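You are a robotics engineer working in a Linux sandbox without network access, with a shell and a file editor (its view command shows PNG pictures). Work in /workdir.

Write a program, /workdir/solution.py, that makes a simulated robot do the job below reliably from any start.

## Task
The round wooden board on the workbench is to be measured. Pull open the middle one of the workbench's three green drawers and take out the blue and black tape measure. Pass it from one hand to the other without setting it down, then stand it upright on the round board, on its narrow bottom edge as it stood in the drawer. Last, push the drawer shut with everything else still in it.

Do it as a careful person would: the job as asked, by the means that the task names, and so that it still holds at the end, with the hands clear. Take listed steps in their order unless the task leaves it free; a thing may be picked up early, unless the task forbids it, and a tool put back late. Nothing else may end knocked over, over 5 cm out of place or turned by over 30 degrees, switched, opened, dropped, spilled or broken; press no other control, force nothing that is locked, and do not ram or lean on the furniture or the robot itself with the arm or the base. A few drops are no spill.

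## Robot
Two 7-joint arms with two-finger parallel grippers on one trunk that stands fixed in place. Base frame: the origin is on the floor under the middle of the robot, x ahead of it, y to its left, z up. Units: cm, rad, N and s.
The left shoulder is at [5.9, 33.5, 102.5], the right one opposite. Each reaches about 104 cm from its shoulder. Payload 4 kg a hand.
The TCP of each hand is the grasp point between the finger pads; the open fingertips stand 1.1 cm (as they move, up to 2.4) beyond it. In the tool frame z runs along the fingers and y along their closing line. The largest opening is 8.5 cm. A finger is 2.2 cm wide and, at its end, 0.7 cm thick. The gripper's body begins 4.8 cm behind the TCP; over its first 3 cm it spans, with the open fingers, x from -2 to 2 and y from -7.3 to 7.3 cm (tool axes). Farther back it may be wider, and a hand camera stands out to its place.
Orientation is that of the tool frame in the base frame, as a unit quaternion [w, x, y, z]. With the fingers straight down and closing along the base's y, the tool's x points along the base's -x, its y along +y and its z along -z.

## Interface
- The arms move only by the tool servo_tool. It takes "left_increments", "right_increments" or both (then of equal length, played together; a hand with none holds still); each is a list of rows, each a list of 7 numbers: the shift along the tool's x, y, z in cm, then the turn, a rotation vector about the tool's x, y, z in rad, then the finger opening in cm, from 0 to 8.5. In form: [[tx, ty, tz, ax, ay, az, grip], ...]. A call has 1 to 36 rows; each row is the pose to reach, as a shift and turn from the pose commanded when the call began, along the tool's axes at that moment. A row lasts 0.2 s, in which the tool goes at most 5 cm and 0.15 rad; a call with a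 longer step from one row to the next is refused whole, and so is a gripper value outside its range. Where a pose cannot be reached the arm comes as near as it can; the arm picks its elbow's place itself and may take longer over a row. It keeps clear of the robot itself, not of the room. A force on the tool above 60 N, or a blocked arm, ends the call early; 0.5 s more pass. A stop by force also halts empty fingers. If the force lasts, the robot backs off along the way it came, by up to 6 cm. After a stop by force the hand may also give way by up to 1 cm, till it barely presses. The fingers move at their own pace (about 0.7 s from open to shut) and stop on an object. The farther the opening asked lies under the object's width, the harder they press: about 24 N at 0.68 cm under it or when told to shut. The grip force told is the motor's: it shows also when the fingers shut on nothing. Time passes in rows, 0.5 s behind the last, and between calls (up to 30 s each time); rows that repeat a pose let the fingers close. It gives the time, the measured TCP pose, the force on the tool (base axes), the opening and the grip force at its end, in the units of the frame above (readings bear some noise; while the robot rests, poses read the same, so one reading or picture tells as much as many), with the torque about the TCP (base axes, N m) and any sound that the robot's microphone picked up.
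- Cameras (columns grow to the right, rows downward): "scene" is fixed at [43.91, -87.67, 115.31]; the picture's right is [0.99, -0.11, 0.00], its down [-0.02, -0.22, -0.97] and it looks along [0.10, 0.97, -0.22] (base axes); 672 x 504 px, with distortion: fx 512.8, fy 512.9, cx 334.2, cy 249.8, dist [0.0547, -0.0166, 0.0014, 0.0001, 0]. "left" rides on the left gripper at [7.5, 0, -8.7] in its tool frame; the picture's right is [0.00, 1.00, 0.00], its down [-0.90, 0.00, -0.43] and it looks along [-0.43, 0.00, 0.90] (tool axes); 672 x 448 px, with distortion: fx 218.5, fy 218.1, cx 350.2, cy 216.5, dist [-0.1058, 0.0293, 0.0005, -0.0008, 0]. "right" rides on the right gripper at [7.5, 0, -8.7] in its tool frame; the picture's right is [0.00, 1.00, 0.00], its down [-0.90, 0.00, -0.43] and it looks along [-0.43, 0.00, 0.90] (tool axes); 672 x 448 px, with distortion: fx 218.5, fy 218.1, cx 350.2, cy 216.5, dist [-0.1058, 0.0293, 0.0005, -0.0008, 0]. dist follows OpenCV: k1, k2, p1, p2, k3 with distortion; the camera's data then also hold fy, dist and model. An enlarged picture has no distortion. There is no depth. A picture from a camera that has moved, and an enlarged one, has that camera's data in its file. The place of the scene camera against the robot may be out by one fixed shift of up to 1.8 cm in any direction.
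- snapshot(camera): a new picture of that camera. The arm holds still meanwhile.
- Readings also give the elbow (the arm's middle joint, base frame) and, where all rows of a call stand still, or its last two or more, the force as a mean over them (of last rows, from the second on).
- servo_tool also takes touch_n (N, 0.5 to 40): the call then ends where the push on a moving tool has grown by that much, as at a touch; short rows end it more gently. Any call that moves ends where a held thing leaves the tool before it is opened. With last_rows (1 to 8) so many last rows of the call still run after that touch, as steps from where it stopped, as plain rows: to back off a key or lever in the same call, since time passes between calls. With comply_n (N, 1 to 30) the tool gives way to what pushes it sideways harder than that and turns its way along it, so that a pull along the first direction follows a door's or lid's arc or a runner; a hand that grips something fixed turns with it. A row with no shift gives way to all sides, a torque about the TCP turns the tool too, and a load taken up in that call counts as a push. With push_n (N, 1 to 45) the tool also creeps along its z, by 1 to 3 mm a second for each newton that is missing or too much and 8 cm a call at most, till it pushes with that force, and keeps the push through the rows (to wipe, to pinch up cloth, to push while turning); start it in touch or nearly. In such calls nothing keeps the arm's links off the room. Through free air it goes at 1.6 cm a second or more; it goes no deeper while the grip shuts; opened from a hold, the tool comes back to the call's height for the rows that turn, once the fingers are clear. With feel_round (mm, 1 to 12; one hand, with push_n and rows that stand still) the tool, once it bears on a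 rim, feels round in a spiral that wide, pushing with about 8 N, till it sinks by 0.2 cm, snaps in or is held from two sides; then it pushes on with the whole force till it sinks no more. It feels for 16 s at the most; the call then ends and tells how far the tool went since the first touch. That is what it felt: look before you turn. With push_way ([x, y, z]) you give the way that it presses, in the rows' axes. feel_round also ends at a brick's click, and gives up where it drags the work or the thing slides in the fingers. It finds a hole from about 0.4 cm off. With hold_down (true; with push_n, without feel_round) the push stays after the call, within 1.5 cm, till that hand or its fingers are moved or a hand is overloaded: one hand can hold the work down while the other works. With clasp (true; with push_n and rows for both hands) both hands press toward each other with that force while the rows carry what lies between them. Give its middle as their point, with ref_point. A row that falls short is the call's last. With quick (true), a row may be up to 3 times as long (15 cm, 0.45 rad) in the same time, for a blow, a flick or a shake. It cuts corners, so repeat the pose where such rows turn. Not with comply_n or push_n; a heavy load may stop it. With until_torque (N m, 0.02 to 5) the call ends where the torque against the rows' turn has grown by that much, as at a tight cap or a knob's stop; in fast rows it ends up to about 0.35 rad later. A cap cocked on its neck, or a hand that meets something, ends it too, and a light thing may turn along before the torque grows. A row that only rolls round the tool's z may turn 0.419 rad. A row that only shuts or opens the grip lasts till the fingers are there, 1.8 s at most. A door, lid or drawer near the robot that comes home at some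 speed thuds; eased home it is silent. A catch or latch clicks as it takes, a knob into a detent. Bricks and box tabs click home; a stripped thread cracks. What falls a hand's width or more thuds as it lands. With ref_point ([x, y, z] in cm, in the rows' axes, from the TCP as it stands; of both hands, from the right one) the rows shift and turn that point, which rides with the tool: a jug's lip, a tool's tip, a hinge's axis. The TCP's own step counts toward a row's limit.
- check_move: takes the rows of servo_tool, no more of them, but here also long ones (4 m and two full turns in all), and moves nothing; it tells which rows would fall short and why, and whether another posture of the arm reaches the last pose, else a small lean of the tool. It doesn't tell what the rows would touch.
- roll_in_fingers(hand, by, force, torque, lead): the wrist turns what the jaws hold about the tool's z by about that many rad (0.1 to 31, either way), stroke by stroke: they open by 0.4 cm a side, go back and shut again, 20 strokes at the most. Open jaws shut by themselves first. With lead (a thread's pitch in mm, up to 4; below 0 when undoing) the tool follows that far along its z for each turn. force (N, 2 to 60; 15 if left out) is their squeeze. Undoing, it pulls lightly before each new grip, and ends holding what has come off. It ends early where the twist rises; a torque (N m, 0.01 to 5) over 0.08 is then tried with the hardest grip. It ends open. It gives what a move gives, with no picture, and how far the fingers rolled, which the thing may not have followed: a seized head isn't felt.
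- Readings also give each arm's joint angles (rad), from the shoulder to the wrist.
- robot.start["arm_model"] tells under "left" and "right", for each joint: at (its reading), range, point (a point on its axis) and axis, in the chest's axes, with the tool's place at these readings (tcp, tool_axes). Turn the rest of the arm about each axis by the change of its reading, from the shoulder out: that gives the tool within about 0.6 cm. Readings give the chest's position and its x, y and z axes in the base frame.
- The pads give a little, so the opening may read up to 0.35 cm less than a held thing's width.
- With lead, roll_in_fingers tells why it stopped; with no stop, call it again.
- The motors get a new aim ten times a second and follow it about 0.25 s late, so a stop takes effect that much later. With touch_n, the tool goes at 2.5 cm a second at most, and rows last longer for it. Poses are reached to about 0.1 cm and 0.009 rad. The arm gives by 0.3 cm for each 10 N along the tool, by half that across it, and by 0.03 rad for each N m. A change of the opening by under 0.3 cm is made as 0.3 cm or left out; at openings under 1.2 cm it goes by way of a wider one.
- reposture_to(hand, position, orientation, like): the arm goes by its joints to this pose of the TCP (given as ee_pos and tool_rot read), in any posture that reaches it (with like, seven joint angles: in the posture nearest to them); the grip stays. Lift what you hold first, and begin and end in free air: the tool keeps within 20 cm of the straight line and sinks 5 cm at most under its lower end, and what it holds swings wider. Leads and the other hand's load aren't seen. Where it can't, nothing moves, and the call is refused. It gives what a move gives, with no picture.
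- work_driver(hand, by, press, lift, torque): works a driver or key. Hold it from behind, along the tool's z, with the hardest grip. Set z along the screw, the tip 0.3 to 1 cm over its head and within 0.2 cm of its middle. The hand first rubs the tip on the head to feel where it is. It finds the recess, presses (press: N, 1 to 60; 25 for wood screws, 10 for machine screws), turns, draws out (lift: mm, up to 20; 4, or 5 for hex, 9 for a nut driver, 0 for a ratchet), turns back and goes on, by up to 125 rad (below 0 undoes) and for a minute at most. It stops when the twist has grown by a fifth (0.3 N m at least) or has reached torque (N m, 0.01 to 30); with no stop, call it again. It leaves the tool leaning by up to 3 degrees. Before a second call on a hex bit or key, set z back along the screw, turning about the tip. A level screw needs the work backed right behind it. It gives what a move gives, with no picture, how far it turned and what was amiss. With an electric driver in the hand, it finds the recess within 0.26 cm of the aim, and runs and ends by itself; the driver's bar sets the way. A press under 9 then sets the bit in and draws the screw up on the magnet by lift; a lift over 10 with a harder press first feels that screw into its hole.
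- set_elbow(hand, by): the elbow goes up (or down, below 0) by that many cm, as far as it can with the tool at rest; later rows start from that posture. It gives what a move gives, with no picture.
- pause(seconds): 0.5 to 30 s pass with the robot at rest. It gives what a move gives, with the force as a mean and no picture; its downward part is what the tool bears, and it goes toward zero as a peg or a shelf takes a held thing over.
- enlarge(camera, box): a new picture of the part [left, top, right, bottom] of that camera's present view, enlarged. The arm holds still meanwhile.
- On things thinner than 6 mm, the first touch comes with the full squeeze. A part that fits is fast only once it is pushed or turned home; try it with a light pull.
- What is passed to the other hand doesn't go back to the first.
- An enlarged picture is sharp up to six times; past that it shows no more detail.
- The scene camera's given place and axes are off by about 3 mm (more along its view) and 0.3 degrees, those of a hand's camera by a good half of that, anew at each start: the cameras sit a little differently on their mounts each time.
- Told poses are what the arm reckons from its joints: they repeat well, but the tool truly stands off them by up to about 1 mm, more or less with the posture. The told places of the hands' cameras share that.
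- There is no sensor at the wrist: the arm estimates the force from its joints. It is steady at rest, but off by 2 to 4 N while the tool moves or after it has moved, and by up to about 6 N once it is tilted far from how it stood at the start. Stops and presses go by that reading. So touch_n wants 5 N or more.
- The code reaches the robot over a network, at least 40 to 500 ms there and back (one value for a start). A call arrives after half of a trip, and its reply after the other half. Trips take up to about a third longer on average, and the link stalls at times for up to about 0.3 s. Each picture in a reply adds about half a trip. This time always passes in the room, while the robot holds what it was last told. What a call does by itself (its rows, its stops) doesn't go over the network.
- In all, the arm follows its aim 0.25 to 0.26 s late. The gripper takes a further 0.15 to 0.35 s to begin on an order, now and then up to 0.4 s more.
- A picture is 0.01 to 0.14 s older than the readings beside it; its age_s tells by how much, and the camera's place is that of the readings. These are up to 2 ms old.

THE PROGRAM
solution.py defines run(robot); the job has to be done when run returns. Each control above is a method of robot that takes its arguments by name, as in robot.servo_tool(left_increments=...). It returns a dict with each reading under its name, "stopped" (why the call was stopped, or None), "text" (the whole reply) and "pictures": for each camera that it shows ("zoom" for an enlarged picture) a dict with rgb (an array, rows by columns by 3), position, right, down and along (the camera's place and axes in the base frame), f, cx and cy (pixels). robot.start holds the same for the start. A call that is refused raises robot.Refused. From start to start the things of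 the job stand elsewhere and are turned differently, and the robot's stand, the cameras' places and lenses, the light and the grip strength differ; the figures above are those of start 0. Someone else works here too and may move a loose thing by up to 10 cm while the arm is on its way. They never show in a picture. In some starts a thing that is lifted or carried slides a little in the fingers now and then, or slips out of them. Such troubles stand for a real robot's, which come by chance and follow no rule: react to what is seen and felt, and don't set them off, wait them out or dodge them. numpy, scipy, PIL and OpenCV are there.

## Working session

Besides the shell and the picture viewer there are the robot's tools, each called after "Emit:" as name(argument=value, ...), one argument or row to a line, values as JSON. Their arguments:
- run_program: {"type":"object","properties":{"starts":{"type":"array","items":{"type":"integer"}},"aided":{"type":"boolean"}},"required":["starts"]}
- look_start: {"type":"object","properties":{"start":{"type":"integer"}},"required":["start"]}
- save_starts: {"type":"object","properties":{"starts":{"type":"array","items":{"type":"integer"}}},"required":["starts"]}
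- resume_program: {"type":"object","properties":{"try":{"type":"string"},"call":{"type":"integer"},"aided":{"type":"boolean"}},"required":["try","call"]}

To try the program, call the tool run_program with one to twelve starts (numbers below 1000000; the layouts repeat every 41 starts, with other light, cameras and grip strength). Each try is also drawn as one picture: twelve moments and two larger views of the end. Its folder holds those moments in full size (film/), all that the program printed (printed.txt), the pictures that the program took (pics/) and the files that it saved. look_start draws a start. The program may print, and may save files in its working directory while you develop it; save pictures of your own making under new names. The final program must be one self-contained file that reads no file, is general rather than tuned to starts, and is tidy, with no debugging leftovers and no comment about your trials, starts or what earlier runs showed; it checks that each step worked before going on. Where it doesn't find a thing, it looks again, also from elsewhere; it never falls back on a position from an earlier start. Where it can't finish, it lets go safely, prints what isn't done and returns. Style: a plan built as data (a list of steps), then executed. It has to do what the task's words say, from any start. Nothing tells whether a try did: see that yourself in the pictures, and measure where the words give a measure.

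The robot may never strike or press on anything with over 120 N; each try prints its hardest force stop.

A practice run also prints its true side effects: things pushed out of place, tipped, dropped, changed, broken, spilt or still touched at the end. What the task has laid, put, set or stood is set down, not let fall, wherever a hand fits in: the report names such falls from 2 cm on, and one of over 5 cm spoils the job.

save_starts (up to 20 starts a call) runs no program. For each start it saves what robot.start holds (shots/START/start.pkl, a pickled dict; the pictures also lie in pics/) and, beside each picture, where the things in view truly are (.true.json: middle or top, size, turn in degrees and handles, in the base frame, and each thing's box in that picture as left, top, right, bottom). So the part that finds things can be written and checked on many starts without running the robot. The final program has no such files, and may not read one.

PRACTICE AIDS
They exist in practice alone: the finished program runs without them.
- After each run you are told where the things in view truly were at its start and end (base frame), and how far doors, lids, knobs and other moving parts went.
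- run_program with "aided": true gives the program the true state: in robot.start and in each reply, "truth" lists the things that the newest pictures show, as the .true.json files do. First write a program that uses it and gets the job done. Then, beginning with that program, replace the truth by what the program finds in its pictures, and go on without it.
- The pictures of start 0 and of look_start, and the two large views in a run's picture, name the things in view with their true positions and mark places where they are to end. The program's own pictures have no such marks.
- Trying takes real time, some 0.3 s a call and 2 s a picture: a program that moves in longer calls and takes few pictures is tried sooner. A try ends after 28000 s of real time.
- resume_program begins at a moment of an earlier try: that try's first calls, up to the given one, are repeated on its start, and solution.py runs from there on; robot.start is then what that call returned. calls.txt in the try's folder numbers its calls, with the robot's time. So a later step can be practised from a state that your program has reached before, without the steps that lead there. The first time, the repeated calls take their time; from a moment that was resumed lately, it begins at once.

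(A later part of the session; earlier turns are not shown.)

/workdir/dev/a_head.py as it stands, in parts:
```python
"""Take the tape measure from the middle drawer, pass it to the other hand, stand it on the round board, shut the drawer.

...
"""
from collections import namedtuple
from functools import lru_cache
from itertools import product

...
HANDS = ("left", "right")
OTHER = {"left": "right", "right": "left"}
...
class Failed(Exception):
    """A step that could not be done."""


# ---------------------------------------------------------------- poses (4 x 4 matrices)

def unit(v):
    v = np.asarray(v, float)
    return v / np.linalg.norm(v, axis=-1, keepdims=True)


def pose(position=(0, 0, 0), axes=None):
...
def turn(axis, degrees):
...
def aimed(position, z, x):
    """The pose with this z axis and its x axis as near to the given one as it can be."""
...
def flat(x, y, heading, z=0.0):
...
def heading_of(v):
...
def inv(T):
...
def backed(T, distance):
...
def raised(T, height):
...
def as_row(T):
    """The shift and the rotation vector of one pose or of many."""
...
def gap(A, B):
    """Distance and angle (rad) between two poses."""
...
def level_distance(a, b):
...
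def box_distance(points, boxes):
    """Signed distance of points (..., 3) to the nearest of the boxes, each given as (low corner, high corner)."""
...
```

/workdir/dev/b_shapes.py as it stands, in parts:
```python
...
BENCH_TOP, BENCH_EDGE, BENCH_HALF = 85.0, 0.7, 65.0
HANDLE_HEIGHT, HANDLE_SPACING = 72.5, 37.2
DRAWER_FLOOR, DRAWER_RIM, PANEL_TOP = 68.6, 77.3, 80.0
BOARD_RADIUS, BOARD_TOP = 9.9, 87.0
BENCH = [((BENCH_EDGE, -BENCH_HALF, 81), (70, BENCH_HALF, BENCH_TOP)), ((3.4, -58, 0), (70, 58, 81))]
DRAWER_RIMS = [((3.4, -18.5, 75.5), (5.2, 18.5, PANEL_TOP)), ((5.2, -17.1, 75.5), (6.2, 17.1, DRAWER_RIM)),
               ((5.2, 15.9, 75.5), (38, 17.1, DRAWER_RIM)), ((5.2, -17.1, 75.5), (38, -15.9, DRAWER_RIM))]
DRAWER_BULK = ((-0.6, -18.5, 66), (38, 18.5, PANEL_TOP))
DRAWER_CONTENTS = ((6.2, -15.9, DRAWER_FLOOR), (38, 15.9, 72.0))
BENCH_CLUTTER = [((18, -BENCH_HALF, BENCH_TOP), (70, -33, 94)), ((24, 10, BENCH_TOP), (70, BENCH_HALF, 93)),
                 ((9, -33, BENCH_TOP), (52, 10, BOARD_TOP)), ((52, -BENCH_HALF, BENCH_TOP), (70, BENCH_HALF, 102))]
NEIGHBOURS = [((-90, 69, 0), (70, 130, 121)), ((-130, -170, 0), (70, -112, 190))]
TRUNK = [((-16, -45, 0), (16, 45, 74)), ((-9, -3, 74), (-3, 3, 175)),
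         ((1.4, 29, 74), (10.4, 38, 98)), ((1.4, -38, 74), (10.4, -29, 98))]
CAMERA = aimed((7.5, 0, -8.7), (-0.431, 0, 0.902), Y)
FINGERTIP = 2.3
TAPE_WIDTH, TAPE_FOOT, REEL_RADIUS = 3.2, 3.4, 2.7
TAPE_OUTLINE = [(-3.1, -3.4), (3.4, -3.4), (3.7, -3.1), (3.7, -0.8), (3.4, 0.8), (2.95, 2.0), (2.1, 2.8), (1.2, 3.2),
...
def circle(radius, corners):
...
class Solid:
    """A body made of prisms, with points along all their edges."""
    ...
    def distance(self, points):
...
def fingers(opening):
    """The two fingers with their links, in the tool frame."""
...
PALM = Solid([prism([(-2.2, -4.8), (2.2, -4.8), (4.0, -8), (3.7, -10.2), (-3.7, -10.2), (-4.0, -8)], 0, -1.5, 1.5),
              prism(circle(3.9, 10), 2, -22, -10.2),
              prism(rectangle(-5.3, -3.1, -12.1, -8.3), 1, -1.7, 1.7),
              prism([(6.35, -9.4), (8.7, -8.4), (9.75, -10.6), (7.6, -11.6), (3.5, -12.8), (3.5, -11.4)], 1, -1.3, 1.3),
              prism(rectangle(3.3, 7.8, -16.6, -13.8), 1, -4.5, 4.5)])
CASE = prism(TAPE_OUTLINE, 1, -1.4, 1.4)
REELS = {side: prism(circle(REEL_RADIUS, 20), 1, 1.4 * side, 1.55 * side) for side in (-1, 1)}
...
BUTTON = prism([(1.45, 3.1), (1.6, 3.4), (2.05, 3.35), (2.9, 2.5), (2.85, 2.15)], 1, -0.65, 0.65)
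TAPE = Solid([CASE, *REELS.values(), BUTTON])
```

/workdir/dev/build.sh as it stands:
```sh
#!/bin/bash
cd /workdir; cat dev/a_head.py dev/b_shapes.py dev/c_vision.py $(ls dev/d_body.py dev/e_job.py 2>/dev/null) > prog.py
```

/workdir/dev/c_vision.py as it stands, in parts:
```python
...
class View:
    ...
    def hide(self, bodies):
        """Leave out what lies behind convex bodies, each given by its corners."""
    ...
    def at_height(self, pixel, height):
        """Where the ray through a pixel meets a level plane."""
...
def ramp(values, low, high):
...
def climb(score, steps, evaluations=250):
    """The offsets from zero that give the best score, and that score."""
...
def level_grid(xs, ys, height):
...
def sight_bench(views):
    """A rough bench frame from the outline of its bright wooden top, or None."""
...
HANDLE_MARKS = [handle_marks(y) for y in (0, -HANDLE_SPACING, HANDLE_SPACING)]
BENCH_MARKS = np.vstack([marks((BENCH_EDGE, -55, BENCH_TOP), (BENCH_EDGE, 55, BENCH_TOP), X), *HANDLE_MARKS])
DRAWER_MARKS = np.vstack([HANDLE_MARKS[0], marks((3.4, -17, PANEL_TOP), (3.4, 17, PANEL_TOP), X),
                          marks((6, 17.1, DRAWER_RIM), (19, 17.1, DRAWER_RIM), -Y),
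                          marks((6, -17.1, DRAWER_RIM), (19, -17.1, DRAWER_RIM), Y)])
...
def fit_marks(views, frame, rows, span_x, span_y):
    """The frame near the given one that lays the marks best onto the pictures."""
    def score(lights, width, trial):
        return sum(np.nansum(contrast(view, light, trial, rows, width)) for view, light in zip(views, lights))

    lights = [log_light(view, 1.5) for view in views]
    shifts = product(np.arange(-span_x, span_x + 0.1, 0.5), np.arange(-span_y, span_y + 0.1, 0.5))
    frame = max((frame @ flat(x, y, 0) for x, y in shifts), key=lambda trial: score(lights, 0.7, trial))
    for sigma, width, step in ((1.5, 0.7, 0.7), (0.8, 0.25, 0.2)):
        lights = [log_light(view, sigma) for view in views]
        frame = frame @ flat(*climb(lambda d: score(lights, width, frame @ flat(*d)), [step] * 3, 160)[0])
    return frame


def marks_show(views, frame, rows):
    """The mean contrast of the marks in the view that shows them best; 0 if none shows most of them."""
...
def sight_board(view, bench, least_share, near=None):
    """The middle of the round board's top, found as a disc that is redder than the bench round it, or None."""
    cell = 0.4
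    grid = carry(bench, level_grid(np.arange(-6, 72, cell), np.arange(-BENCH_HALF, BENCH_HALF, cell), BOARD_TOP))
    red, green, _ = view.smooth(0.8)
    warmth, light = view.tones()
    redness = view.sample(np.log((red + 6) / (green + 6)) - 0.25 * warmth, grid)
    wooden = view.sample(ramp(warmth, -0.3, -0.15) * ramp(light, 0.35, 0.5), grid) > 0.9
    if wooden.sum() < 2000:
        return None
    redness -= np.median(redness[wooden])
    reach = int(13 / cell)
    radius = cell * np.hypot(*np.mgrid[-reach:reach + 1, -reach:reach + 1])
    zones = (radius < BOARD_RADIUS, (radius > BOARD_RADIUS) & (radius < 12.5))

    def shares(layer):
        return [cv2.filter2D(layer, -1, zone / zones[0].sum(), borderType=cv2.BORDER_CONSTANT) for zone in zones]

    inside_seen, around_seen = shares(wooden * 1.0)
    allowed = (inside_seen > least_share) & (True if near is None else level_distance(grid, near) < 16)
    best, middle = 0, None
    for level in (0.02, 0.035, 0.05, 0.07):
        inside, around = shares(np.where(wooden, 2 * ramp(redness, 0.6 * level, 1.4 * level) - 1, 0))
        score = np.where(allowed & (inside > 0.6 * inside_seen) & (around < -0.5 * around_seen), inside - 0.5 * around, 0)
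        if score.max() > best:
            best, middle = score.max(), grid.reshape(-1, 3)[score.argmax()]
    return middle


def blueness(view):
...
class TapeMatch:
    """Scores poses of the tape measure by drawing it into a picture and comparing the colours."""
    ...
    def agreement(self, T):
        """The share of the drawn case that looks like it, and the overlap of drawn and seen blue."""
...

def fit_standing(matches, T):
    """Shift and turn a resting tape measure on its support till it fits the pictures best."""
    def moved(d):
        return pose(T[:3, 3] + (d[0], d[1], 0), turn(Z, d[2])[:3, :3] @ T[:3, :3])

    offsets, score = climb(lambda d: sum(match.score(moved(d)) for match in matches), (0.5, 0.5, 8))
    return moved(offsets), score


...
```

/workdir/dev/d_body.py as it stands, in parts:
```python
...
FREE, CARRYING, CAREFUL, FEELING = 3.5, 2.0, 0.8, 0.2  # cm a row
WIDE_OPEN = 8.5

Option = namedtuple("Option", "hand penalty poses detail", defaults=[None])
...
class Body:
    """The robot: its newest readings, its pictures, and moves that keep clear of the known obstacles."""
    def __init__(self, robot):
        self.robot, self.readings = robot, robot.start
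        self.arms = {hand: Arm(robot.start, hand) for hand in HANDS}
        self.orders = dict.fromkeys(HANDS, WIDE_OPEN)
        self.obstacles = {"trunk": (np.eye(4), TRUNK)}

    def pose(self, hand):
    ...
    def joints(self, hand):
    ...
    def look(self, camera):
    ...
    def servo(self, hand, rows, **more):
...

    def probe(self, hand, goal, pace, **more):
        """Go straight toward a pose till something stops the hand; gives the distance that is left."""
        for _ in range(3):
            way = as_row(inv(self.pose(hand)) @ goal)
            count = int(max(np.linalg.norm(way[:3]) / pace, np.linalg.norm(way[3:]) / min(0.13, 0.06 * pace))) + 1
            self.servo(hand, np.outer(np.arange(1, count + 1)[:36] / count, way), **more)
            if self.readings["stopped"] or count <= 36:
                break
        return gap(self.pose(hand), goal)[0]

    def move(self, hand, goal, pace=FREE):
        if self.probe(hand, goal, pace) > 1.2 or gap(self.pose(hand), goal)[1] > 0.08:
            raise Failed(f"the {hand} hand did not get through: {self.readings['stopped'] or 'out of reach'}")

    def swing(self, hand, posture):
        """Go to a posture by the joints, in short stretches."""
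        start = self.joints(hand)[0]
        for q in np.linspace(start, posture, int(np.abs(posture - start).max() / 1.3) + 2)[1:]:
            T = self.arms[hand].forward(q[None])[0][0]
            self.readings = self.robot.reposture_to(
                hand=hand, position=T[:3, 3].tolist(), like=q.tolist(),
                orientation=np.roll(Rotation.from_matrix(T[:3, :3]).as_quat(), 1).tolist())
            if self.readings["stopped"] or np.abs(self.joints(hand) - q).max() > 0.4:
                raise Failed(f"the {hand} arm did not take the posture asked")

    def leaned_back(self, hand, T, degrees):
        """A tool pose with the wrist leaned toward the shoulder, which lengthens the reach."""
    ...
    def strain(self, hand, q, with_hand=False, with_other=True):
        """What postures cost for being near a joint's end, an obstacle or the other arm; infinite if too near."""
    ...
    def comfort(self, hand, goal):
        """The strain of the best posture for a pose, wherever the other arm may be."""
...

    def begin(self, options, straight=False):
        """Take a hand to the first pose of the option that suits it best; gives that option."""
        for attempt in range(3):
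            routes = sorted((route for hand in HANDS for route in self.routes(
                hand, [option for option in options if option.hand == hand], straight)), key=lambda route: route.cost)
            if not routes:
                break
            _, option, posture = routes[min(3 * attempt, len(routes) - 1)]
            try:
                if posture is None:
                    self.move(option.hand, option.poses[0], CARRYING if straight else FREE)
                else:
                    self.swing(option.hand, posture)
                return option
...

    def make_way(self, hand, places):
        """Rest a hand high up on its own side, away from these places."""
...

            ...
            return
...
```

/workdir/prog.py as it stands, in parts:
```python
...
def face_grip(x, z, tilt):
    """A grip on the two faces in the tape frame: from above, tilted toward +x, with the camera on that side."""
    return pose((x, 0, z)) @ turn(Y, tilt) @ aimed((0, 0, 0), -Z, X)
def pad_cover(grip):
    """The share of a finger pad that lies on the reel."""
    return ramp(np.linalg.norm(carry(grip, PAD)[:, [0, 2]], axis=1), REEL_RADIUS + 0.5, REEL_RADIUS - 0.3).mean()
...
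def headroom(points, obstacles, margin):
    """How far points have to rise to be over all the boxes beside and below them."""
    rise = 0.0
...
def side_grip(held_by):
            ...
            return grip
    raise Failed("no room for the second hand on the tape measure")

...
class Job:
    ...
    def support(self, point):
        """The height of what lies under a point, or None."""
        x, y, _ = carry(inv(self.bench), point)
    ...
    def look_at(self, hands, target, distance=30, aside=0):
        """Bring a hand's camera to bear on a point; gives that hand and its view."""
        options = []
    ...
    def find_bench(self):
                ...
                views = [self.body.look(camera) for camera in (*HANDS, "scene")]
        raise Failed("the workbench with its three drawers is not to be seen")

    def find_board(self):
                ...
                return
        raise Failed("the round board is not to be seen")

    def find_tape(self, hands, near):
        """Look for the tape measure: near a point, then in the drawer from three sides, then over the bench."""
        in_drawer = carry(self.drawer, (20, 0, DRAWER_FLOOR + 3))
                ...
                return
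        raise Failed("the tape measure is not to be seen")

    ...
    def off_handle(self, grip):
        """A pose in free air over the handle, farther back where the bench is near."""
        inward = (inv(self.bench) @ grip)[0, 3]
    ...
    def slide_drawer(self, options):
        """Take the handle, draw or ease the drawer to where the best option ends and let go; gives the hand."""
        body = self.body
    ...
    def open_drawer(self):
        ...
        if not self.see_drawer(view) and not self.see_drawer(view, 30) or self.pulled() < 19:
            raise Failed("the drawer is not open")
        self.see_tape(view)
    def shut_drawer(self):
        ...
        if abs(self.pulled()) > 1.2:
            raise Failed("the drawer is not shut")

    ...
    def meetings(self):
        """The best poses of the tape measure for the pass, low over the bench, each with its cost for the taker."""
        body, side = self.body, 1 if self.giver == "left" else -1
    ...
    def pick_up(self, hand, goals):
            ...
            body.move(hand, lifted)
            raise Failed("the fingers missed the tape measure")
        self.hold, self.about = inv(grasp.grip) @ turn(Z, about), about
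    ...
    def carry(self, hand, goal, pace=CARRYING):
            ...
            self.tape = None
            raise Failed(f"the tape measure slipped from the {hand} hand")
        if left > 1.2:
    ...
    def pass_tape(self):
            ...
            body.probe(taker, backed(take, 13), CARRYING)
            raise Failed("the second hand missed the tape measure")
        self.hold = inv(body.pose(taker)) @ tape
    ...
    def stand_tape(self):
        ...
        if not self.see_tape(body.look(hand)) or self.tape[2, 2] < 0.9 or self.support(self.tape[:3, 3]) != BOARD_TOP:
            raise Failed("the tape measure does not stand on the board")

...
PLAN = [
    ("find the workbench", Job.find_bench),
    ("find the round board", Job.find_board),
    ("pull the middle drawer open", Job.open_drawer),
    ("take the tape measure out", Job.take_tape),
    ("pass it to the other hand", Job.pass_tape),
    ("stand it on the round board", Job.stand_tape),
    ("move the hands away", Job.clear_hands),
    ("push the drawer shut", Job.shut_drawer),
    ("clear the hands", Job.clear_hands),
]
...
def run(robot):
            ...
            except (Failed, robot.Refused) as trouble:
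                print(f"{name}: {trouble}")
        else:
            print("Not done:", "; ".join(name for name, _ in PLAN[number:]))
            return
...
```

```bash
cd /workdir && python3 - <<'E'
p='dev/c_vision.py'; s=open(p).read()
s=s.replace('''    redness -= np.median(redness[wooden])
''','''    redness -= np.median(redness[wooden])
    wooden &= redness < 0.2
''')
a=s.index('def fit_standing')
s=s[:a]+'''def fit_resting(match, T):
    """Shift and turn a resting tape measure on its support till it fits the picture best; also gives the score."""
    def moved(d):
        return pose(T[:3, 3] + (d[0], d[1], 0), turn(Z, d[2])[:3, :3] @ T[:3, :3])

    offsets, score = climb(lambda d: match.score(moved(d)), (0.5, 0.5, 8))
    return moved(offsets), score


def fit_held(views, tool, hold):
    """Slide and turn a held tape measure between the pads till it fits the pictures best; in the tool frame."""
    def moved(d):
        return pose(hold[:3, 3] + (d[0], 0, d[1]), turn(Y, d[2])[:3, :3] @ hold[:3, :3])

    def score(d):
        return sum(match.score(tool @ moved(d)) for match in matches) - 30 * np.sum(np.square(d / (1, 1, 10)))

    matches = [TapeMatch(view, (tool @ hold)[:3, 3]) for view in views]
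    slides = np.arange(-2.0, 2.1, 0.5)
    rough = max(np.array(list(product(slides, slides, np.arange(-48, 49, 12)))), key=score)
    fitted = moved(rough + climb(lambda d: score(rough + d), (0.3, 0.3, 5))[0])
    return fitted if min(match.agreement(tool @ fitted)[0] for match in matches) > 0.75 else hold


RESTING = [(np.eye(4), TAPE_FOOT), (turn(X, 90), TAPE_WIDTH / 2), (turn(X, -90), TAPE_WIDTH / 2)]


def blue_spots(view, support):
    """The places of the bluest things in a picture, each at the height of what lies under it."""
    blue = cv2.GaussianBlur(blueness(view) * view.clear, (0, 0), view.focal[0] / 25)
    for _ in range(6):
        row, column = np.unravel_index(blue.argmax(), blue.shape)
        if blue[row, column] < 0.015:
            return
        cv2.circle(blue, (int(column), int(row)), int(view.focal[0] / 5), 0, -1)
        for level in (DRAWER_FLOOR, BENCH_TOP, BOARD_TOP):
            point = view.at_height((column, row), level + 4)
            if support(point) == level:
                yield (*point[:2], level)


def sight_tape(view, support, expected=None):
    """The pose of the tape measure at rest, or None; support(point) gives the height of what lies under a point."""
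    known = [] if expected is None or support(expected) is None else [(*expected[:2], support(expected))]
    shifts = list(product((-2.4, -1.2, 0, 1.2, 2.4), (-2.4, -1.2, 0, 1.2, 2.4), range(0, 360, 30)))
    for x, y, level in (*known, *blue_spots(view, support)):
        match = TapeMatch(view, np.array([x, y, level + 4]))
        fits = []
        for attitude, height in RESTING:
            trials = [flat(x + dx, y + dy, heading, level + height) @ attitude for dx, dy, heading in shifts]
            T = fit_resting(match, max(trials, key=match.score))[0]
            fits += [fit_resting(match, T @ inv(attitude) @ turn(Z, angle) @ attitude) for angle in (0, 90, 180, 270)]
        T = max(fits, key=lambda fit: fit[1])[0]
        case, blue = match.agreement(T)
        if case > 0.7 and blue > 0.35:
            return T
    return None
'''
open(p,'w').write(s)

p='dev/d_body.py'; s=open(p).read()
s=s.replace('''        self.orders = dict.fromkeys(HANDS, WIDE_OPEN)
''','''        self.orders = dict.fromkeys(HANDS, WIDE_OPEN)
        self.aims = {hand: self.pose(hand) for hand in HANDS}
''')
a=s.index('    def probe'); b=s.index('    def move')
s=s[:a]+'''    def probe(self, hand, goal, pace, **more):
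        """Go straight toward a pose till something stops the hand; gives the distance that is left."""
        for _ in range(3):
            way = as_row(inv(self.aims[hand]) @ goal)
            count = int(max(np.linalg.norm(way[:3]) / pace, np.linalg.norm(way[3:]) / min(0.13, 0.06 * pace))) + 1
            self.servo(hand, np.outer(np.arange(1, count + 1)[:MOST_ROWS] / count, way), **more)
            self.aims[hand] = self.pose(hand)
            if self.readings["stopped"] or count <= MOST_ROWS:
                break
        left = gap(self.pose(hand), goal)[0]
        # Rows count from the commanded pose, and a loaded arm stays a little behind it.
        if np.linalg.norm(self.readings[hand + "_force"]) > 6 and left < 1.2 and not self.readings["stopped"]:
            self.aims[hand] = goal
        return left

'''+s[b:]
s=s.replace('''            if self.readings["stopped"] or np.abs(self.joints(hand) - q)''','''            self.aims[hand] = self.pose(hand)
            if self.readings["stopped"] or np.abs(self.joints(hand) - q)''')
s=s.replace('''WIDE_OPEN = 8.5
''','''WIDE_OPEN, MOST_ROWS = 8.5, 36
''')
open(p,'w').write(s)

p='dev/b_shapes.py'; s=open(p).read()
s=s.replace("TAPE_WIDTH, TAPE_FOOT, REEL_RADIUS = 3.2, 3.4, 2.7","TAPE_WIDTH, TAPE_LENGTH, TAPE_FOOT, REEL_RADIUS = 3.2, 7.15, 3.4, 2.7")
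s=s.replace("TAPE = Solid([CASE, *REELS.values(), BUTTON])\n","")
open(p,'w').write(s)
E
grep -n "TAPE\b" dev/*.py | head
cat > dev/e_job.py <<'E'


# ---------------------------------------------------------------- grips on the tape measure

Grasp = namedtuple("Grasp", "flaw style grip entry opening width")

PAD = level_grid(np.linspace(-1, 1, 7), np.linspace(-1.3, FINGERTIP - 0.1, 12), 0).reshape(-1, 3)[:, [0, 2, 1]]
CARRY_HEIGHT = BOARD_TOP + TAPE_FOOT + 2.6
HOVER = 8


def is_upright(tape):
    return tape[2, 2] > 0.9


def face_grip(x, z, tilt):
    """A grip on the two faces in the tape frame: from above, tilted toward +x, with the camera on that side."""
    return pose((x, 0, z)) @ turn(Y, tilt) @ aimed((0, 0, 0), -Z, X)


def squaring(grip):
    """The turn of the tape frame about its z that brings the camera of a gripping hand to the +x side."""
    return turn(Z, -heading_of(grip[:3, 0]))


def squared(grip):
    return squaring(grip) @ grip


def pad_cover(grip):
    """The share of a finger pad that lies on the reel."""
    return ramp(np.linalg.norm(carry(grip, PAD)[:, [0, 2]], axis=1), REEL_RADIUS + 0.5, REEL_RADIUS - 0.3).mean()


def hand_points(opening):
    return np.vstack([fingers(round(opening, 1)).points, PALM.points])


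def headroom(points, obstacles, margin):
    """How far points have to rise to be over all the boxes beside and below them."""
    rise = 0.0
    for frame, boxes in obstacles:
        x, y, z = carry(inv(frame), points).T
        for low, high in boxes:
            over = (x > low[0] - margin) & (x < high[0] + margin) & (y > low[1] - margin) & (y < high[1] + margin)
            rise = max(rise, high[2] + margin - z[over].min(initial=np.inf))
    return rise


def face_grasps(tape, style, obstacles):
    """Grasps on the faces of a standing tape measure, as deep as the obstacles let a hand come straight down."""
    about, tilt, lean = style
    spots = [(0.2, 2.6), (1.0, 2.6)] if tilt >= 0 else [carry(turn(Y, tilt), 1.8 * Z)[::2]]
    gap_pairs = [(0.8, 0.8), (0.5, 0.5)] if lean else product((0.9, 0.5, 0.3, 0.1), repeat=2)
    for (x, z), gaps, margin in product(spots, gap_pairs, (0.5, 0.25, 0.05)):
        opening = TAPE_WIDTH + sum(gaps)
        entry = tape @ turn(Z, about) @ pose((0, (gaps[0] - gaps[1]) / 2, 2)) @ turn(X, lean) @ face_grip(x, z - 2, tilt)
        rise = headroom(carry(entry, hand_points(opening)), obstacles, margin)
        grip = turn(Z, about) @ face_grip(x, z + rise, tilt)
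        tightness = sum(0.15 / (room + 0.1) for room in (*gaps, margin)) + 0.5 * abs(gaps[0] - gaps[1]) + abs(lean) / 4
        if pad_cover(grip) > 0.1:
            flaw = 8 * ramp(pad_cover(grip), 0.5, 0) ** 2 + tightness - 0.3 * x
            yield Grasp(flaw, style, grip, raised(entry, rise), opening, TAPE_WIDTH)


def edge_grasps(tape, style, obstacles):
    """Grasps on the front and the back of a lying tape measure, which leave its bottom edge free."""
    up, tilt = np.sign(tape[2, 1]), style[1]
    entry = tape @ pose((0.12, 0.6 * up, -1.0)) @ turn(X, up * tilt) @ aimed((0, 0, 0), -up * Y, Z)
    rise = headroom(carry(entry, hand_points(WIDE_OPEN)), obstacles, 0.2)
    if rise < 1.6:
        entry = raised(entry, rise)
        yield Grasp(rise + abs(tilt - 25) / 20, style, inv(tape) @ entry, entry, WIDE_OPEN, TAPE_LENGTH)


def best_grasps(tape, styles, obstacles):
    """The best grasp of each style (turn about the tape's z, tilt, lean) that has any."""
    kind = face_grasps if is_upright(tape) else edge_grasps
    found = [min(kind(tape, style, obstacles), key=lambda grasp: grasp.flaw, default=None) for style in styles]
    return [grasp for grasp in found if grasp]


def side_grip(held_by):
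    """The second hand's grip in the tape frame: from -x, clear of the first hand and of the board to come."""
    first = fingers(TAPE_WIDTH + 1.6)
    second = hand_points(6.0)[::2]
    grips = [face_grip(x, z, -tilt) for x, z, tilt in
             product(np.arange(-3.6, -1.1, 0.3), np.arange(-1.5, 0.7, 0.3), (60, 66, 72))]
    for grip in sorted(grips, key=lambda grip: -pad_cover(grip)):
        points = carry(grip, second)
        if pad_cover(grip) < 0.25 or points[:, 2].min() < 0.7 - TAPE_FOOT:
            continue
        points = carry(inv(held_by), np.vstack([points, carry(grip, fingers(TAPE_WIDTH).points)]))
        if first.distance(points).min() > 0.6 and PALM.distance(points).min() > 1.2:
            return grip
    raise Failed("no room for the second hand on the tape measure")


# ---------------------------------------------------------------- the job

class Job:
    """What is known of the room, and the steps that change it. A step that failed can be called again."""

    def __init__(self, robot):
        self.body = Body(robot)
        self.first_views = [self.body.view(robot.start["pictures"][camera]) for camera in (*HANDS, "scene")]
        self.bench = self.drawer = self.board = self.tape = None
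        self.giver = self.taker = self.meeting = None
        self.hold = None  # the tape measure's pose in the tool frame of the hand that has it
        self.tries = dict.fromkeys(HANDS, 0)

    # ------------------------------------------------------------ knowing where things are

    def pulled(self):
        return -(inv(self.bench) @ self.drawer)[0, 3]

    def put_drawer(self, frame):
        self.drawer = frame
        self.body.obstacles["drawer"] = (frame, [DRAWER_BULK])

    def drawer_middle(self):
        return carry(self.drawer, (20, 0, DRAWER_FLOOR + 3))

    def support(self, point):
        """The height of what lies under a point, or None."""
        x, y, _ = carry(inv(self.bench), point)
        if level_distance(point, self.board) < BOARD_RADIUS:
            return BOARD_TOP
        if x > BENCH_EDGE:
            return BENCH_TOP if abs(y) < BENCH_HALF else None
        return DRAWER_FLOOR if x > 4 - self.pulled() and abs(y) < 18 else None

    def holds(self, hand):
        """Whether a hand has the tape measure; shut fingers are given time to close."""
        if hand is None or self.body.orders[hand] != 0:
            return False
        if self.body.grip(hand, 0) > TAPE_WIDTH - 0.6:
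            return True
        self.tape = None
        return False

    def look_at(self, hands, target, distance, aside=0):
        """Bring a hand's camera to bear on a point; gives that hand and its view."""
        options = []
        for hand, heading, pitch in product(hands, (0, -30, 30), (90, 70, 50)):
            tool = turn(Z, heading_of(self.bench[:3, 0]) + aside + heading) @ turn(Y, pitch) @ aimed((0, 0, 0), X, -Z)
            tool[:3, 3] = target - carry(tool @ CAMERA, distance * Z)
            options.append(Option(hand, abs(heading) / 30 + (90 - pitch) / 15, [tool]))
        for hand in hands:
            self.body.rise(hand)
        hand = self.body.begin(options).hand
        if self.body.orders[hand] != WIDE_OPEN:
            self.body.grip(hand, WIDE_OPEN)
        return hand, self.body.look(hand)

    def see_drawer(self, view, span):
        frame = fit_marks([view], self.drawer, DRAWER_MARKS, span, 1)
        seen = marks_show([view], frame, DRAWER_MARKS) > 0.35
        if seen:
            self.put_drawer(frame)
        return seen

    def see_board(self, view, least_share):
        board = sight_board(view, self.bench, least_share, self.board if least_share < 0.5 else None)
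        if board is not None:
            self.board = board
        return board is not None

    def see_tape(self, view, expected=None):
        view.hide(carry(self.drawer, list(product(*zip(*box)))) for box in DRAWER_RIMS)
        self.tape = sight_tape(view, self.support, expected)
        return self.tape is not None

    def see_hold(self, hand, views):
        """Measure how the tape measure sits in a hand; gives how far that is from what was thought (cm, rad)."""
        before, self.hold = self.hold, fit_held(views, self.body.pose(hand), self.hold)
        return gap(before, self.hold)

    def find_bench(self):
        views = self.first_views
        for about in (0, 25, -50, None):
            bench = sight_bench(views)
            if bench is not None:
                bench = fit_marks(views[:2], bench, BENCH_MARKS, 1.5, 18)
                shown = [marks_show(views[:2], bench, rows) > 0.2 for rows in HANDLE_MARKS]
                if shown[0] and any(shown[1:]):
                    self.bench = bench
                    self.body.obstacles["bench"] = (bench, BENCH + BENCH_CLUTTER + NEIGHBOURS)
                    return self.put_drawer(bench)
            if about is not None:
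                for hand in HANDS:
                    self.body.probe(hand, raised(self.body.pose(hand), 2) @ turn(Z, about) @ turn(Y, -6), FREE)
                views = [self.body.look(camera) for camera in (*HANDS, "scene")]
        raise Failed("the workbench with its three drawers is not to be seen")

    def find_board(self, hands=HANDS):
        for x, y in ((40, -10), (25, 0), (40, 25), (40, -35)):
            with suppress(Blocked):
                if self.see_board(self.look_at(hands, carry(self.bench, (x, y, BENCH_TOP)), 48)[1], 0.5):
                    return
        raise Failed("the round board is not to be seen")

    def find_tape(self, hands, near):
        """Look for the tape measure: near a point, then in the drawer from three sides, then over the bench."""
        places = [] if near is None or self.support(near) is None else [((*near[:2], self.support(near) + 3), 0)]
        places += [(self.drawer_middle(), aside) for aside in (0, 40, -40)]
        places += [(carry(self.bench, (x, y, BENCH_TOP)), 0) for x in (18, 38) for y in (0, -30, 30)]
        for place, aside in places:
            with suppress(Blocked):
                view = self.look_at(hands, place, 33, aside)[1]
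                self.see_board(view, 0.4)
                if self.see_tape(view, near):
                    return
        raise Failed("the tape measure is not to be seen")

    # ------------------------------------------------------------ the drawer

    def handle_grip(self, pulled, pitch, camera_side, slant):
        level = aimed((0, 0, 0), X, camera_side * Y)
        return backed(self.bench @ pose((-pulled, 0, HANDLE_HEIGHT)) @ turn(Y, pitch) @ level @ turn(Y, slant), 0.5)

    def off_handle(self, grip):
        """A pose in free air over the handle, farther back where the bench is near."""
        inward = (inv(self.bench) @ grip)[0, 3]
        return raised(pose(-np.interp(inward, (-20, 0), (0, 7)) * self.bench[:3, 0]) @ backed(grip, 4.5), 9)

    def slide_options(self, end, penalty=0.0):
        """Ways to move the drawer by its handle; the hand is pitched down less near the bench's overhanging top."""
        options = []
        stops = (self.pulled(), np.clip(8, *sorted((self.pulled(), end))), end)
        for hand, pitch, side, slant in product(HANDS, (45, 58), (1, -1), (0, -18, 18)):
            first, middle, last = (self.handle_grip(s, np.interp(s, (8, 20), (35, pitch)), side, slant) for s in stops)
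            poses = [self.off_handle(first), backed(first, 4.5), first, middle, last, backed(last, 4.5), self.off_handle(last)]
            if box_distance(carry(last, hand_points(3.4)), TRUNK).min() > 2.5:
                options.append(Option(hand, penalty + abs(slant) / 25, poses, end))
        return options

    def slide_drawer(self, options):
        """Take the handle, draw or ease the drawer to where the best option ends and let go; gives the hand."""
        body, start, inward = self.body, self.drawer, self.bench[:3, 0]
        hand, _, (_, before, first, middle, last, _, _), end = body.begin(options)
        body.orders[hand] = 3.4
        body.move(hand, before, CARRYING)
        gripped = body.probe(hand, first, 0.5, touch_n=10) < 0.8 and 0.5 < body.grip(hand, 0) < 1.7
        if gripped:
            for goal in (middle, last if end else pose(-1.3 * inward) @ last):
                if body.probe(hand, goal, 1.0) > 1.5:
                    break
            else:
                if not end:
                    body.probe(hand, pose(0.9 * inward) @ last, 0.065, touch_n=16)
            self.put_drawer(start @ pose(((body.pose(hand) - first)[:3, 3] @ inward, 0, 0)))
            gripped = body.opening(hand) > 0.5
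        body.grip(hand, 3.0)
        released = body.pose(hand)
        body.probe(hand, backed(released, 4.5), CAREFUL)
        body.probe(hand, self.off_handle(released), FREE)
        if not gripped:
            span = 2 + abs(self.pulled() + (inv(self.bench) @ start)[0, 3])
            self.put_drawer(fit_marks([body.look(hand)], self.drawer, HANDLE_MARKS[0], span, 1))
            raise Failed("the fingers missed or lost the handle")
        return hand

    def open_drawer(self):
        options = []
        for end in np.arange(30, 20, -1):
            front = carry(self.bench, np.linspace((3.4 - end, -18.5, 70), (3.4 - end, 18.5, 70), 20))
            if len(options) < 60 and box_distance(front, TRUNK).min() > 1.5:
                options += self.slide_options(end, (30 - end) / 3)
        hand = self.slide_drawer(options)
        self.body.make_way(OTHER[hand], [self.drawer_middle()])
        for aside, span in ((0, 1.5), (30, 30), (-30, 30)):
            view = self.look_at([hand], self.drawer_middle(), 33, aside)[1]
            if self.see_drawer(view, span):
                break
        if self.pulled() < 19:
            raise Failed("the drawer is not open")
        self.see_tape(view)

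    def shut_drawer(self):
        self.slide_drawer(self.slide_options(0))
        if self.pulled() > 0.7:
            raise Failed("the drawer is not shut")

    # ------------------------------------------------------------ picking up and setting down

    def standing_poses(self, hand, spot):
        """Poses for the tape measure upright on a spot, its +x turned away from this hand's shoulder."""
        outward = heading_of(spot - self.body.arms[hand].shoulder)
        return [flat(*spot[:2], outward + aside, spot[2] + TAPE_FOOT) for aside in (0, -20, 20, -40, 40)]

    def free_spot(self, near):
        """A place on the bare strip along the bench's front edge."""
        y = np.clip(carry(inv(self.bench), near)[1], -25, 45)
        spots = carry(self.bench, [(8, y + aside, BENCH_TOP) for aside in (0, 10, -10, 20, -20)])
        return next(spot for spot in spots if level_distance(spot, self.board) > BOARD_RADIUS + 7)

    def pick_up(self, hand, goals, tilts):
        """Lift the tape measure with a grip that suits one of the (cost, pose) goals; gives that goal's pose."""
        body = self.body
        obstacles = [(self.bench, BENCH[:1]), (self.drawer, DRAWER_RIMS)]
        if is_upright(self.tape):
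            styles = product((0, 180), tilts, (0, -5, 5, -10, 10))
            obstacles.append((self.drawer, [DRAWER_CONTENTS]))
        else:
            styles = product([0], (10, 18, 25, 35), [0])
        grasps = sorted(best_grasps(self.tape, styles, obstacles),
                        key=lambda grasp: grasp.flaw + body.comfort(hand, raised(grasp.entry, HOVER)))
        options = []
        for grasp, back, (cost, goal) in product(grasps[:6], (0, 25), goals):
            hover, end = raised(grasp.entry, HOVER), goal @ squared(grasp.grip)
            lifted = body.leaned_back(hand, raised(grasp.entry, max(CARRY_HEIGHT - self.tape[2, 3], HOVER + 1)), back)
            poses = [lifted, hover, grasp.entry, hover, lifted, end, backed(end, 9)]
            options.append(Option(hand, cost + grasp.flaw + back / 25, poses, (grasp, goal)))
        _, _, (lifted, hover, *_), (planned, goal) = body.begin(options)
        body.orders[hand] = WIDE_OPEN
        body.move(hand, hover)
        expected, grasps = self.tape, []
        if self.see_tape(body.look(hand), expected[:3, 3]) and is_upright(self.tape) == is_upright(expected):
            grasps = best_grasps(self.tape, [(about, *planned.style[1:]) for about in (0, 180)], obstacles)
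        grasp = next((grasp for grasp in grasps if np.all(gap(grasp.entry, planned.entry) < (2.5, 0.35))), None)
        if grasp is None:
            body.move(hand, lifted)
            raise Moved("the tape measure is not where it was seen")
        body.orders[hand] = grasp.opening
        body.move(hand, raised(grasp.entry, HOVER), CAREFUL)
        body.move(hand, raised(grasp.entry, 4), CAREFUL)
        if body.probe(hand, grasp.entry, 0.3, touch_n=8) > 0.5 or abs(body.grip(hand, 0) - grasp.width) > 0.6:
            body.grip(hand, grasp.opening)
            body.move(hand, raised(grasp.entry, HOVER), CAREFUL)
            body.move(hand, lifted)
            self.tape = None
            raise Failed("the fingers missed the tape measure")
        self.hold = inv(grasp.grip)
        self.carry(hand, raised(grasp.entry, HOVER), CAREFUL)
        self.carry(hand, lifted)
        return goal

    def carry(self, hand, goal, pace=CARRYING):
        """Move a hand that has the tape measure, and make sure that it keeps it."""
        for _ in range(3):
            arrived = self.body.probe(hand, goal, pace) < 1.2 and not self.body.readings["stopped"]
            if not (arrived and self.body.opening(hand) > TAPE_WIDTH - 0.6 or self.holds(hand)):
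                raise Failed(f"the tape measure slipped from the {hand} hand")
            if arrived:
                return
        raise Failed(f"the {hand} hand did not get through with the tape measure")

    def bring(self, hand, spot, short_by=0):
        """Carry the tape measure upright to just over a spot, or that far short of it; gives its pose on the spot."""
        grip = squared(inv(self.hold))
        options = [Option(hand, 0, [stand @ pose((-short_by, 0, 4)) @ grip, stand @ grip], stand)
                   for stand in self.standing_poses(hand, spot)]
        option = self.body.choose(options, straight=True)[0].option
        self.carry(hand, option.poses[0])
        return option.detail

    def set_down(self, hand, stand):
        """Lower the tape measure till it is borne, let go, draw back and look at it."""
        body = self.body
        down = stand @ squared(inv(self.hold))
        self.carry(hand, raised(down, 2), CAREFUL)
        left = body.probe(hand, raised(down, -1.5), 0.12, touch_n=6)
        if not self.holds(hand) or not 0.2 < left < 3:
            body.probe(hand, raised(down, 4), CAREFUL)
            raise Failed("the tape measure did not come to rest where it should")
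        body.grip(hand, min(body.opening(hand) + 2.8, WIDE_OPEN))
        body.probe(hand, backed(body.pose(hand), 6), CAREFUL)
        body.orders[hand] = WIDE_OPEN
        body.probe(hand, raised(backed(body.pose(hand), 6), 6), FREE)
        view = body.look(hand)
        self.see_board(view, 0.4)
        if not self.see_tape(view, stand[:3, 3]):
            self.find_tape([hand], stand[:3, 3])

    # ------------------------------------------------------------ the tape measure's way to the board

    def meetings(self):
        """The best poses of the tape measure for the pass, low over the bench, each with its cost for the taker."""
        body, side = self.body, 1 if self.giver == "left" else -1
        give, take = face_grip(1, 2.6, 10), face_grip(-2.1, -0.6, -66)
        places = []
        for y, heading, lean in product(range(-48, 49, 12), (15, 40, 65, 90), (0, 22, 44)):
            point = carry(self.bench, (10, y, CARRY_HEIGHT))
            place = pose(point) @ turn(Z, side * heading) @ turn(X, -side * lean)
            cost = body.comfort(self.giver, place @ give) + lean / 60 + (90 - heading) / 60
            if np.isfinite(cost):
                cost += (level_distance(point, self.tape[:3, 3]) + level_distance(point, self.board)) / 50
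                places.append((cost + body.comfort(self.taker, place @ take), place))
        places = sorted(places, key=lambda each: each[0])[:12]
        options = [Option(self.taker, cost, [backed(place @ take, 13), place @ take, raised(stand, 2.6) @ take], index)
                   for index, (cost, place) in enumerate(places) for stand in self.standing_poses(self.taker, self.board)[:3]]
        costs = {route.option.detail: route.cost for route in body.routes(self.taker, options, with_other=False)[::-1]}
        return sorted(((cost, places[index][1]) for index, cost in costs.items()), key=lambda each: each[0])[:6]

    def choose_giver(self):
        """The hand that is near the tape measure while the other one reaches the board, unless it has been blocked."""
        shoulders = {hand: arm.shoulder for hand, arm in self.body.arms.items()}
        return min(HANDS, key=lambda hand: self.tries[hand] + max(
            level_distance(self.tape[:3, 3], shoulders[hand]) / 72, level_distance(self.board, shoulders[OTHER[hand]]) / 97))

    def last_place(self, hand):
        """Where the tape measure was last had or seen."""
        return None if hand is None or self.hold is None else self.body.pose(hand)[:3, 3]

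    def take_tape(self):
        body = self.body
        for _ in range(5):
            if self.holds(self.giver) and body.opening(self.giver) < TAPE_WIDTH + 1:
                return self.carry(self.giver, raised(body.pose(self.giver), max(0, CARRY_HEIGHT - body.pose(self.giver)[2, 3])))
            if self.holds(self.giver):
                self.set_down(self.giver, self.bring(self.giver, self.free_spot(body.pose(self.giver)[:3, 3])))
            if self.tape is None:
                self.find_tape([self.giver] if self.giver else HANDS, self.last_place(self.giver))
            self.giver = self.choose_giver()
            self.taker = OTHER[self.giver]
            body.make_way(self.taker, [self.tape[:3, 3], carry(self.bench, (10, 0, 0))])
            try:
                if is_upright(self.tape):
                    self.meeting = self.pick_up(self.giver, self.meetings(), (0, 15, 30))
                    return
                spot = self.free_spot(self.tape[:3, 3])
                self.pick_up(self.giver, [(0, raised(stand, 4)) for stand in self.standing_poses(self.giver, spot)], ())
            except Blocked:
                self.tries[self.giver] += 1
            except Moved:
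                continue
        raise Failed("the tape measure could not be gripped")

    def pass_tape(self):
        body = self.body
        if not self.holds(self.taker):
            if not self.holds(self.giver):
                self.take_tape()
            self.meet()
        body.grip(self.giver, TAPE_WIDTH + 1.6)
        body.probe(self.giver, backed(body.pose(self.giver), 9), CARRYING)

    def meet(self):
        """Hold the tape measure out and close the second hand on it."""
        body, giver, taker = self.body, self.giver, self.taker
        self.carry(giver, self.meeting @ squared(inv(self.hold)))
        grip = side_grip(squared(inv(self.hold)))
        body.orders[taker] = WIDE_OPEN
        body.begin([Option(taker, 0, [backed(self.meeting @ grip, 13), self.meeting @ grip, raised(stand, 2.6) @ grip])
                    for stand in self.standing_poses(taker, self.board)])
        for _ in range(2):
            if np.all(self.see_hold(giver, [body.look(taker), body.look(giver)]) < (0.8, 0.15)):
                break
            self.carry(giver, self.meeting @ squared(inv(self.hold)), CAREFUL)
        if not self.holds(giver):
            raise Failed(f"the tape measure slipped from the {giver} hand")
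        tape, held_by = body.pose(giver) @ self.hold, inv(self.hold)
        take = tape @ inv(squaring(held_by)) @ side_grip(squared(held_by))
        body.orders[taker] = 6.0
        body.move(taker, backed(take, 6), CARRYING)
        if body.probe(taker, take, 0.4, touch_n=8) > 0.6 or abs(body.grip(taker, 0) - TAPE_WIDTH) > 0.5:
            body.grip(taker, 6.0)
            body.probe(taker, backed(take, 13), CARRYING)
            raise Failed("the second hand missed the tape measure")
        self.hold = inv(body.pose(taker)) @ tape

    def on_board(self):
        return is_upright(self.tape) and level_distance(self.tape[:3, 3], self.board) < BOARD_RADIUS - 4

    def stand_tape(self):
        body, hand = self.body, self.taker
        body.make_way(self.giver, [self.board, body.pose(hand)[:3, 3]])
        for _ in range(4):
            if self.holds(hand):
                self.set_down(hand, self.aim_at_board())
            if self.tape is None:
                self.find_tape([hand], self.last_place(hand))
            if self.on_board():
                return
            with suppress(Moved):
                self.pick_up(hand, [(0, raised(stand, 4)) for stand in self.standing_poses(hand, self.board)], (0, -30, -60))
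        raise Failed("the tape measure does not stand on the board")

    def aim_at_board(self):
        """Bring the tape measure over the middle of the board as it lies now; gives the pose that it is to stand in."""
        body, hand = self.body, self.taker
        for short_by in (12, 22, 12, None):
            if short_by is None:
                self.find_board([self.giver])
                body.make_way(self.giver, [self.board, body.pose(hand)[:3, 3]])
            else:
                self.bring(hand, self.board, short_by)
                if not self.see_board(body.look(hand), 0.15):
                    continue
            stand = self.bring(hand, self.board)
            view = body.look(hand)
            if self.see_board(view, 0.04) and level_distance(self.board, stand[:3, 3]) < 2.5 or short_by is None:
                self.see_hold(hand, [view])
                return stand

    def clear_hands(self):
        for hand in HANDS:
            self.body.rise(hand)
            self.body.make_way(hand, [self.board, self.drawer[:3, 3]])

    def let_go(self):
        """Put down whatever is still held."""
        for hand in HANDS:
            if self.holds(hand):
                if self.holds(OTHER[hand]):
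                    self.body.grip(hand, TAPE_WIDTH + 1.6)
                    self.body.probe(hand, backed(self.body.pose(hand), 9), CARRYING)
                else:
                    self.set_down(hand, self.bring(hand, self.free_spot(self.body.pose(hand)[:3, 3])))


PLAN = [
    ("find the workbench", Job.find_bench),
    ("find the round board", Job.find_board),
    ("pull the middle drawer open", Job.open_drawer),
    ("take the tape measure out", Job.take_tape),
    ("pass it to the other hand", Job.pass_tape),
    ("stand it on the round board", Job.stand_tape),
    ("move the hands away", Job.clear_hands),
    ("push the drawer shut", Job.shut_drawer),
    ("clear the hands", Job.clear_hands),
]
ATTEMPTS = 4


def run(robot):
    job = Job(robot)
    for number, (name, step) in enumerate(PLAN):
        for _ in range(ATTEMPTS):
            try:
                step(job)
                break
            except (Failed, robot.Refused) as trouble:
                print(f"{name}: {trouble}")
        else:
            with suppress(Failed, robot.Refused):
                job.let_go()
            print("Not done:", "; ".join(name for name, _ in PLAN[number:]))
            return
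    print("Done.")
E
python3 - <<'E'
p='/workdir/dev/a_head.py'; s=open(p).read()
s=s.replace("from collections import namedtuple\n","from collections import namedtuple\nfrom contextlib import suppress\n")
s=s.replace('''    """A step that could not be done."""
''','''    """A step that could not be done."""


class Blocked(Failed):
    """There is no clear way for an arm."""


class Moved(Failed):
    """A thing is no longer where it was seen."""
''')
open(p,'w').write(s)
p='/workdir/dev/d_body.py'; s=open(p).read()
a=s.index('    def begin'); b=s.index('    def make_way')
s=s[:a]+'''    def choose(self, options, straight=False):
        """The routes of both hands through the options, cheapest first."""
        routes = [route for hand in HANDS
                  for route in self.routes(hand, [option for option in options if option.hand == hand], straight)]
        if not routes:
            raise Blocked("no clear way for the arm")
        return sorted(routes, key=lambda route: route.cost)

    def begin(self, options):
        """Take a hand to the first pose of the option that suits it best; gives that option."""
        for skipped in (0, 3, 6):
            _, option, posture = self.choose(options)[:skipped + 1][-1]
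            with suppress(self.robot.Refused):
                if posture is None:
                    self.move(option.hand, option.poses[0])
                else:
                    self.swing(option.hand, posture)
                return option
        raise Blocked("the arm finds no way")

    def rise(self, hand):
        """Lift a hand straight up out of the drawer or off the bench."""
        for _ in range(4):
            if np.isfinite(self.strain(hand, self.joints(hand), True, False)[0]):
                return
            self.probe(hand, raised(self.pose(hand), 6), CARRYING)

'''+s[b:]
open(p,'w').write(s)
E
cat dev/mock.py dev/all.sh
```

```text
# kinematic stand-in for the robot: checks the planning over layouts without the simulator
import sys,pickle,json,os,time,traceback
sys.path.insert(0,'/workdir')
import prog; prog._say=lambda *a:0
from prog import *
np.set_printoptions(precision=2,suppress=True,linewidth=200)
TAPES={0:(9.9,12.8,178),2:(12.7,9.1,-2),4:(10.4,12.5,-155),5:(11.6,12.2,160),6:(10.4,11.5,-176),8:(16.5,4.9,91),9:(13,8.8,-177),10:(15.2,8.3,-89),12:(16.1,-7.3,93),17:(13.5,11.9,138),18:(11.2,12.2,-100)}
if os.path.exists('/workdir/dev/tapes.json'): TAPES.update({int(k):v for k,v in json.load(open('/workdir/dev/tapes.json')).items()})
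class Mock:
    class Refused(Exception): pass
    def __init__(s,i):
        s.start=pickle.load(open(f'/workdir/shots/{i}/start.pkl','rb')); s.arm={h:Arm(s.start,h) for h in HANDS}
        s.q={h:np.array([s.start[h+'_joint angles']]) for h in HANDS}; s.w={h:8.5 for h in HANDS}; s.t=0; s.n=0; s.job=None; s.log=[]; s.hist=[]
    def reply(s,stopped=None):
        s.n+=1
        if s.n>300: raise RuntimeError('budget')
        r={'stopped':stopped,'t':s.t}
        for h in HANDS:
            T=s.arm[h].forward(s.q[h])[0][0]; r[h+'_ee_pos']=T[:3,3]; r[h+'_tool_rot']=np.roll(Rotation.from_matrix(T[:3,:3]).as_quat(),1)
            r[h+'_joint angles']=s.q[h][0]; r[h+'_gripper_width']=s.w[h]; r[h+'_force']=[0,0,0]
        s.hist.append({h:s.q[h].copy() for h in HANDS})
        return r
    def servo_tool(s,left_increments=None,right_increments=None,touch_n=None):
        h='left' if left_increments else 'right'; rows=np.array(left_increments or right_increments); assert len(rows)<=36
        T0=s.arm[h].forward(s.q[h])[0][0]; s.t+=.5; st=None
        if touch_n in (6,16): rows=rows[:int(len(rows)*.6)]; st='force'
        for row in rows:
            q,miss=s.arm[h].approach(s.q[h],T0@from_rows(row[None,:6]),3); s.t+=.2
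            if miss[0]>5e-3 or s.arm[h].slack(q)[0]<0: s.log.append(f'short {h} {q[0]}'); break
            s.q[h]=q
        g=rows[-1,6]; s.w[h]=g if g else (1.0 if T0[2,3]<73.5 and s.w[h]<3.5 else 3.2 if s.w[h]>3 else s.w[h])
        return s.reply(st)
    def reposture_to(s,hand,position,orientation,like):
        s.t+=3.3*np.abs(s.q[hand]-like).max(); s.q[hand]=np.array([like]); return s.reply()
    def snapshot(s,camera):
        s.t+=.4; return {'pictures':{camera:s.start['pictures'][camera]}}
def one(i,tape,verbose=False):
    m=Mock(i); job=Job(m); m.job=job; t0=time.time(); notes=[]
    def see_tape(view):
        job.tape=job.drawer@flat(*tape,DRAWER_FLOOR+TAPE_FOOT) if job.hold is None else flat(*job.board[:2],0,BOARD_TOP+TAPE_FOOT); return True
    job.see_tape=see_tape; job.see_drawer=lambda *a:True; job.see_hold=lambda *a:None; job.see_shut=lambda *a:True
    routes=job.body.routes; best=[]
    def logged(hand,options,*a,**k):
        r=routes(hand,options,*a,**k)
        if options: best.append(f"{hand[0]}{r[0].cost:.1f}{'s' if r[0].posture is not None else ''}" if r else hand[0]+'-')
        return r
    job.body.routes=logged
    for name,step in PLAN:
        try:
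            step(job); notes.append(step.__name__[:4]+':'+','.join(best)); best.clear()
            if step is Job.find_board:
                f=f'/workdir/shots/{i}/pics/000_scene.true.json'
                if os.path.exists(f): job.board=np.array([t for t in json.load(open(f))['things'] if 'board' in t['name']][0]['centre'])+Z
                job.see_board=lambda *a:True
            if step is Job.open_drawer: notes.append(f's={job.pulled():.0f}')
        except Failed as e:
            notes.append(f'FAILED {name}: {e} {best}')
            if verbose: traceback.print_exc()
            break
    print(i,tape,' '.join(notes[2:]),*m.log,f't={m.t:.0f} n={m.n} cpu={time.time()-t0:.0f}',flush=True)
    return m
if __name__=='__main__':
    keys=sorted(TAPES)
    for i in map(int,sys.argv[1:]): one(i,TAPES.get(i) or TAPES[keys[i%len(keys)]],len(sys.argv)==2)
cd /workdir; bash dev/build.sh; (timeout 560 python3 dev/mock.py $(seq 0 2 40) > /tmp/m0.txt 2>&1 &  timeout 560 python3 dev/mock.py $(seq 1 2 40) > /tmp/m1.txt 2>&1; wait); sort -n /tmp/m0.txt /tmp/m1.txt > /tmp/m.txt
```

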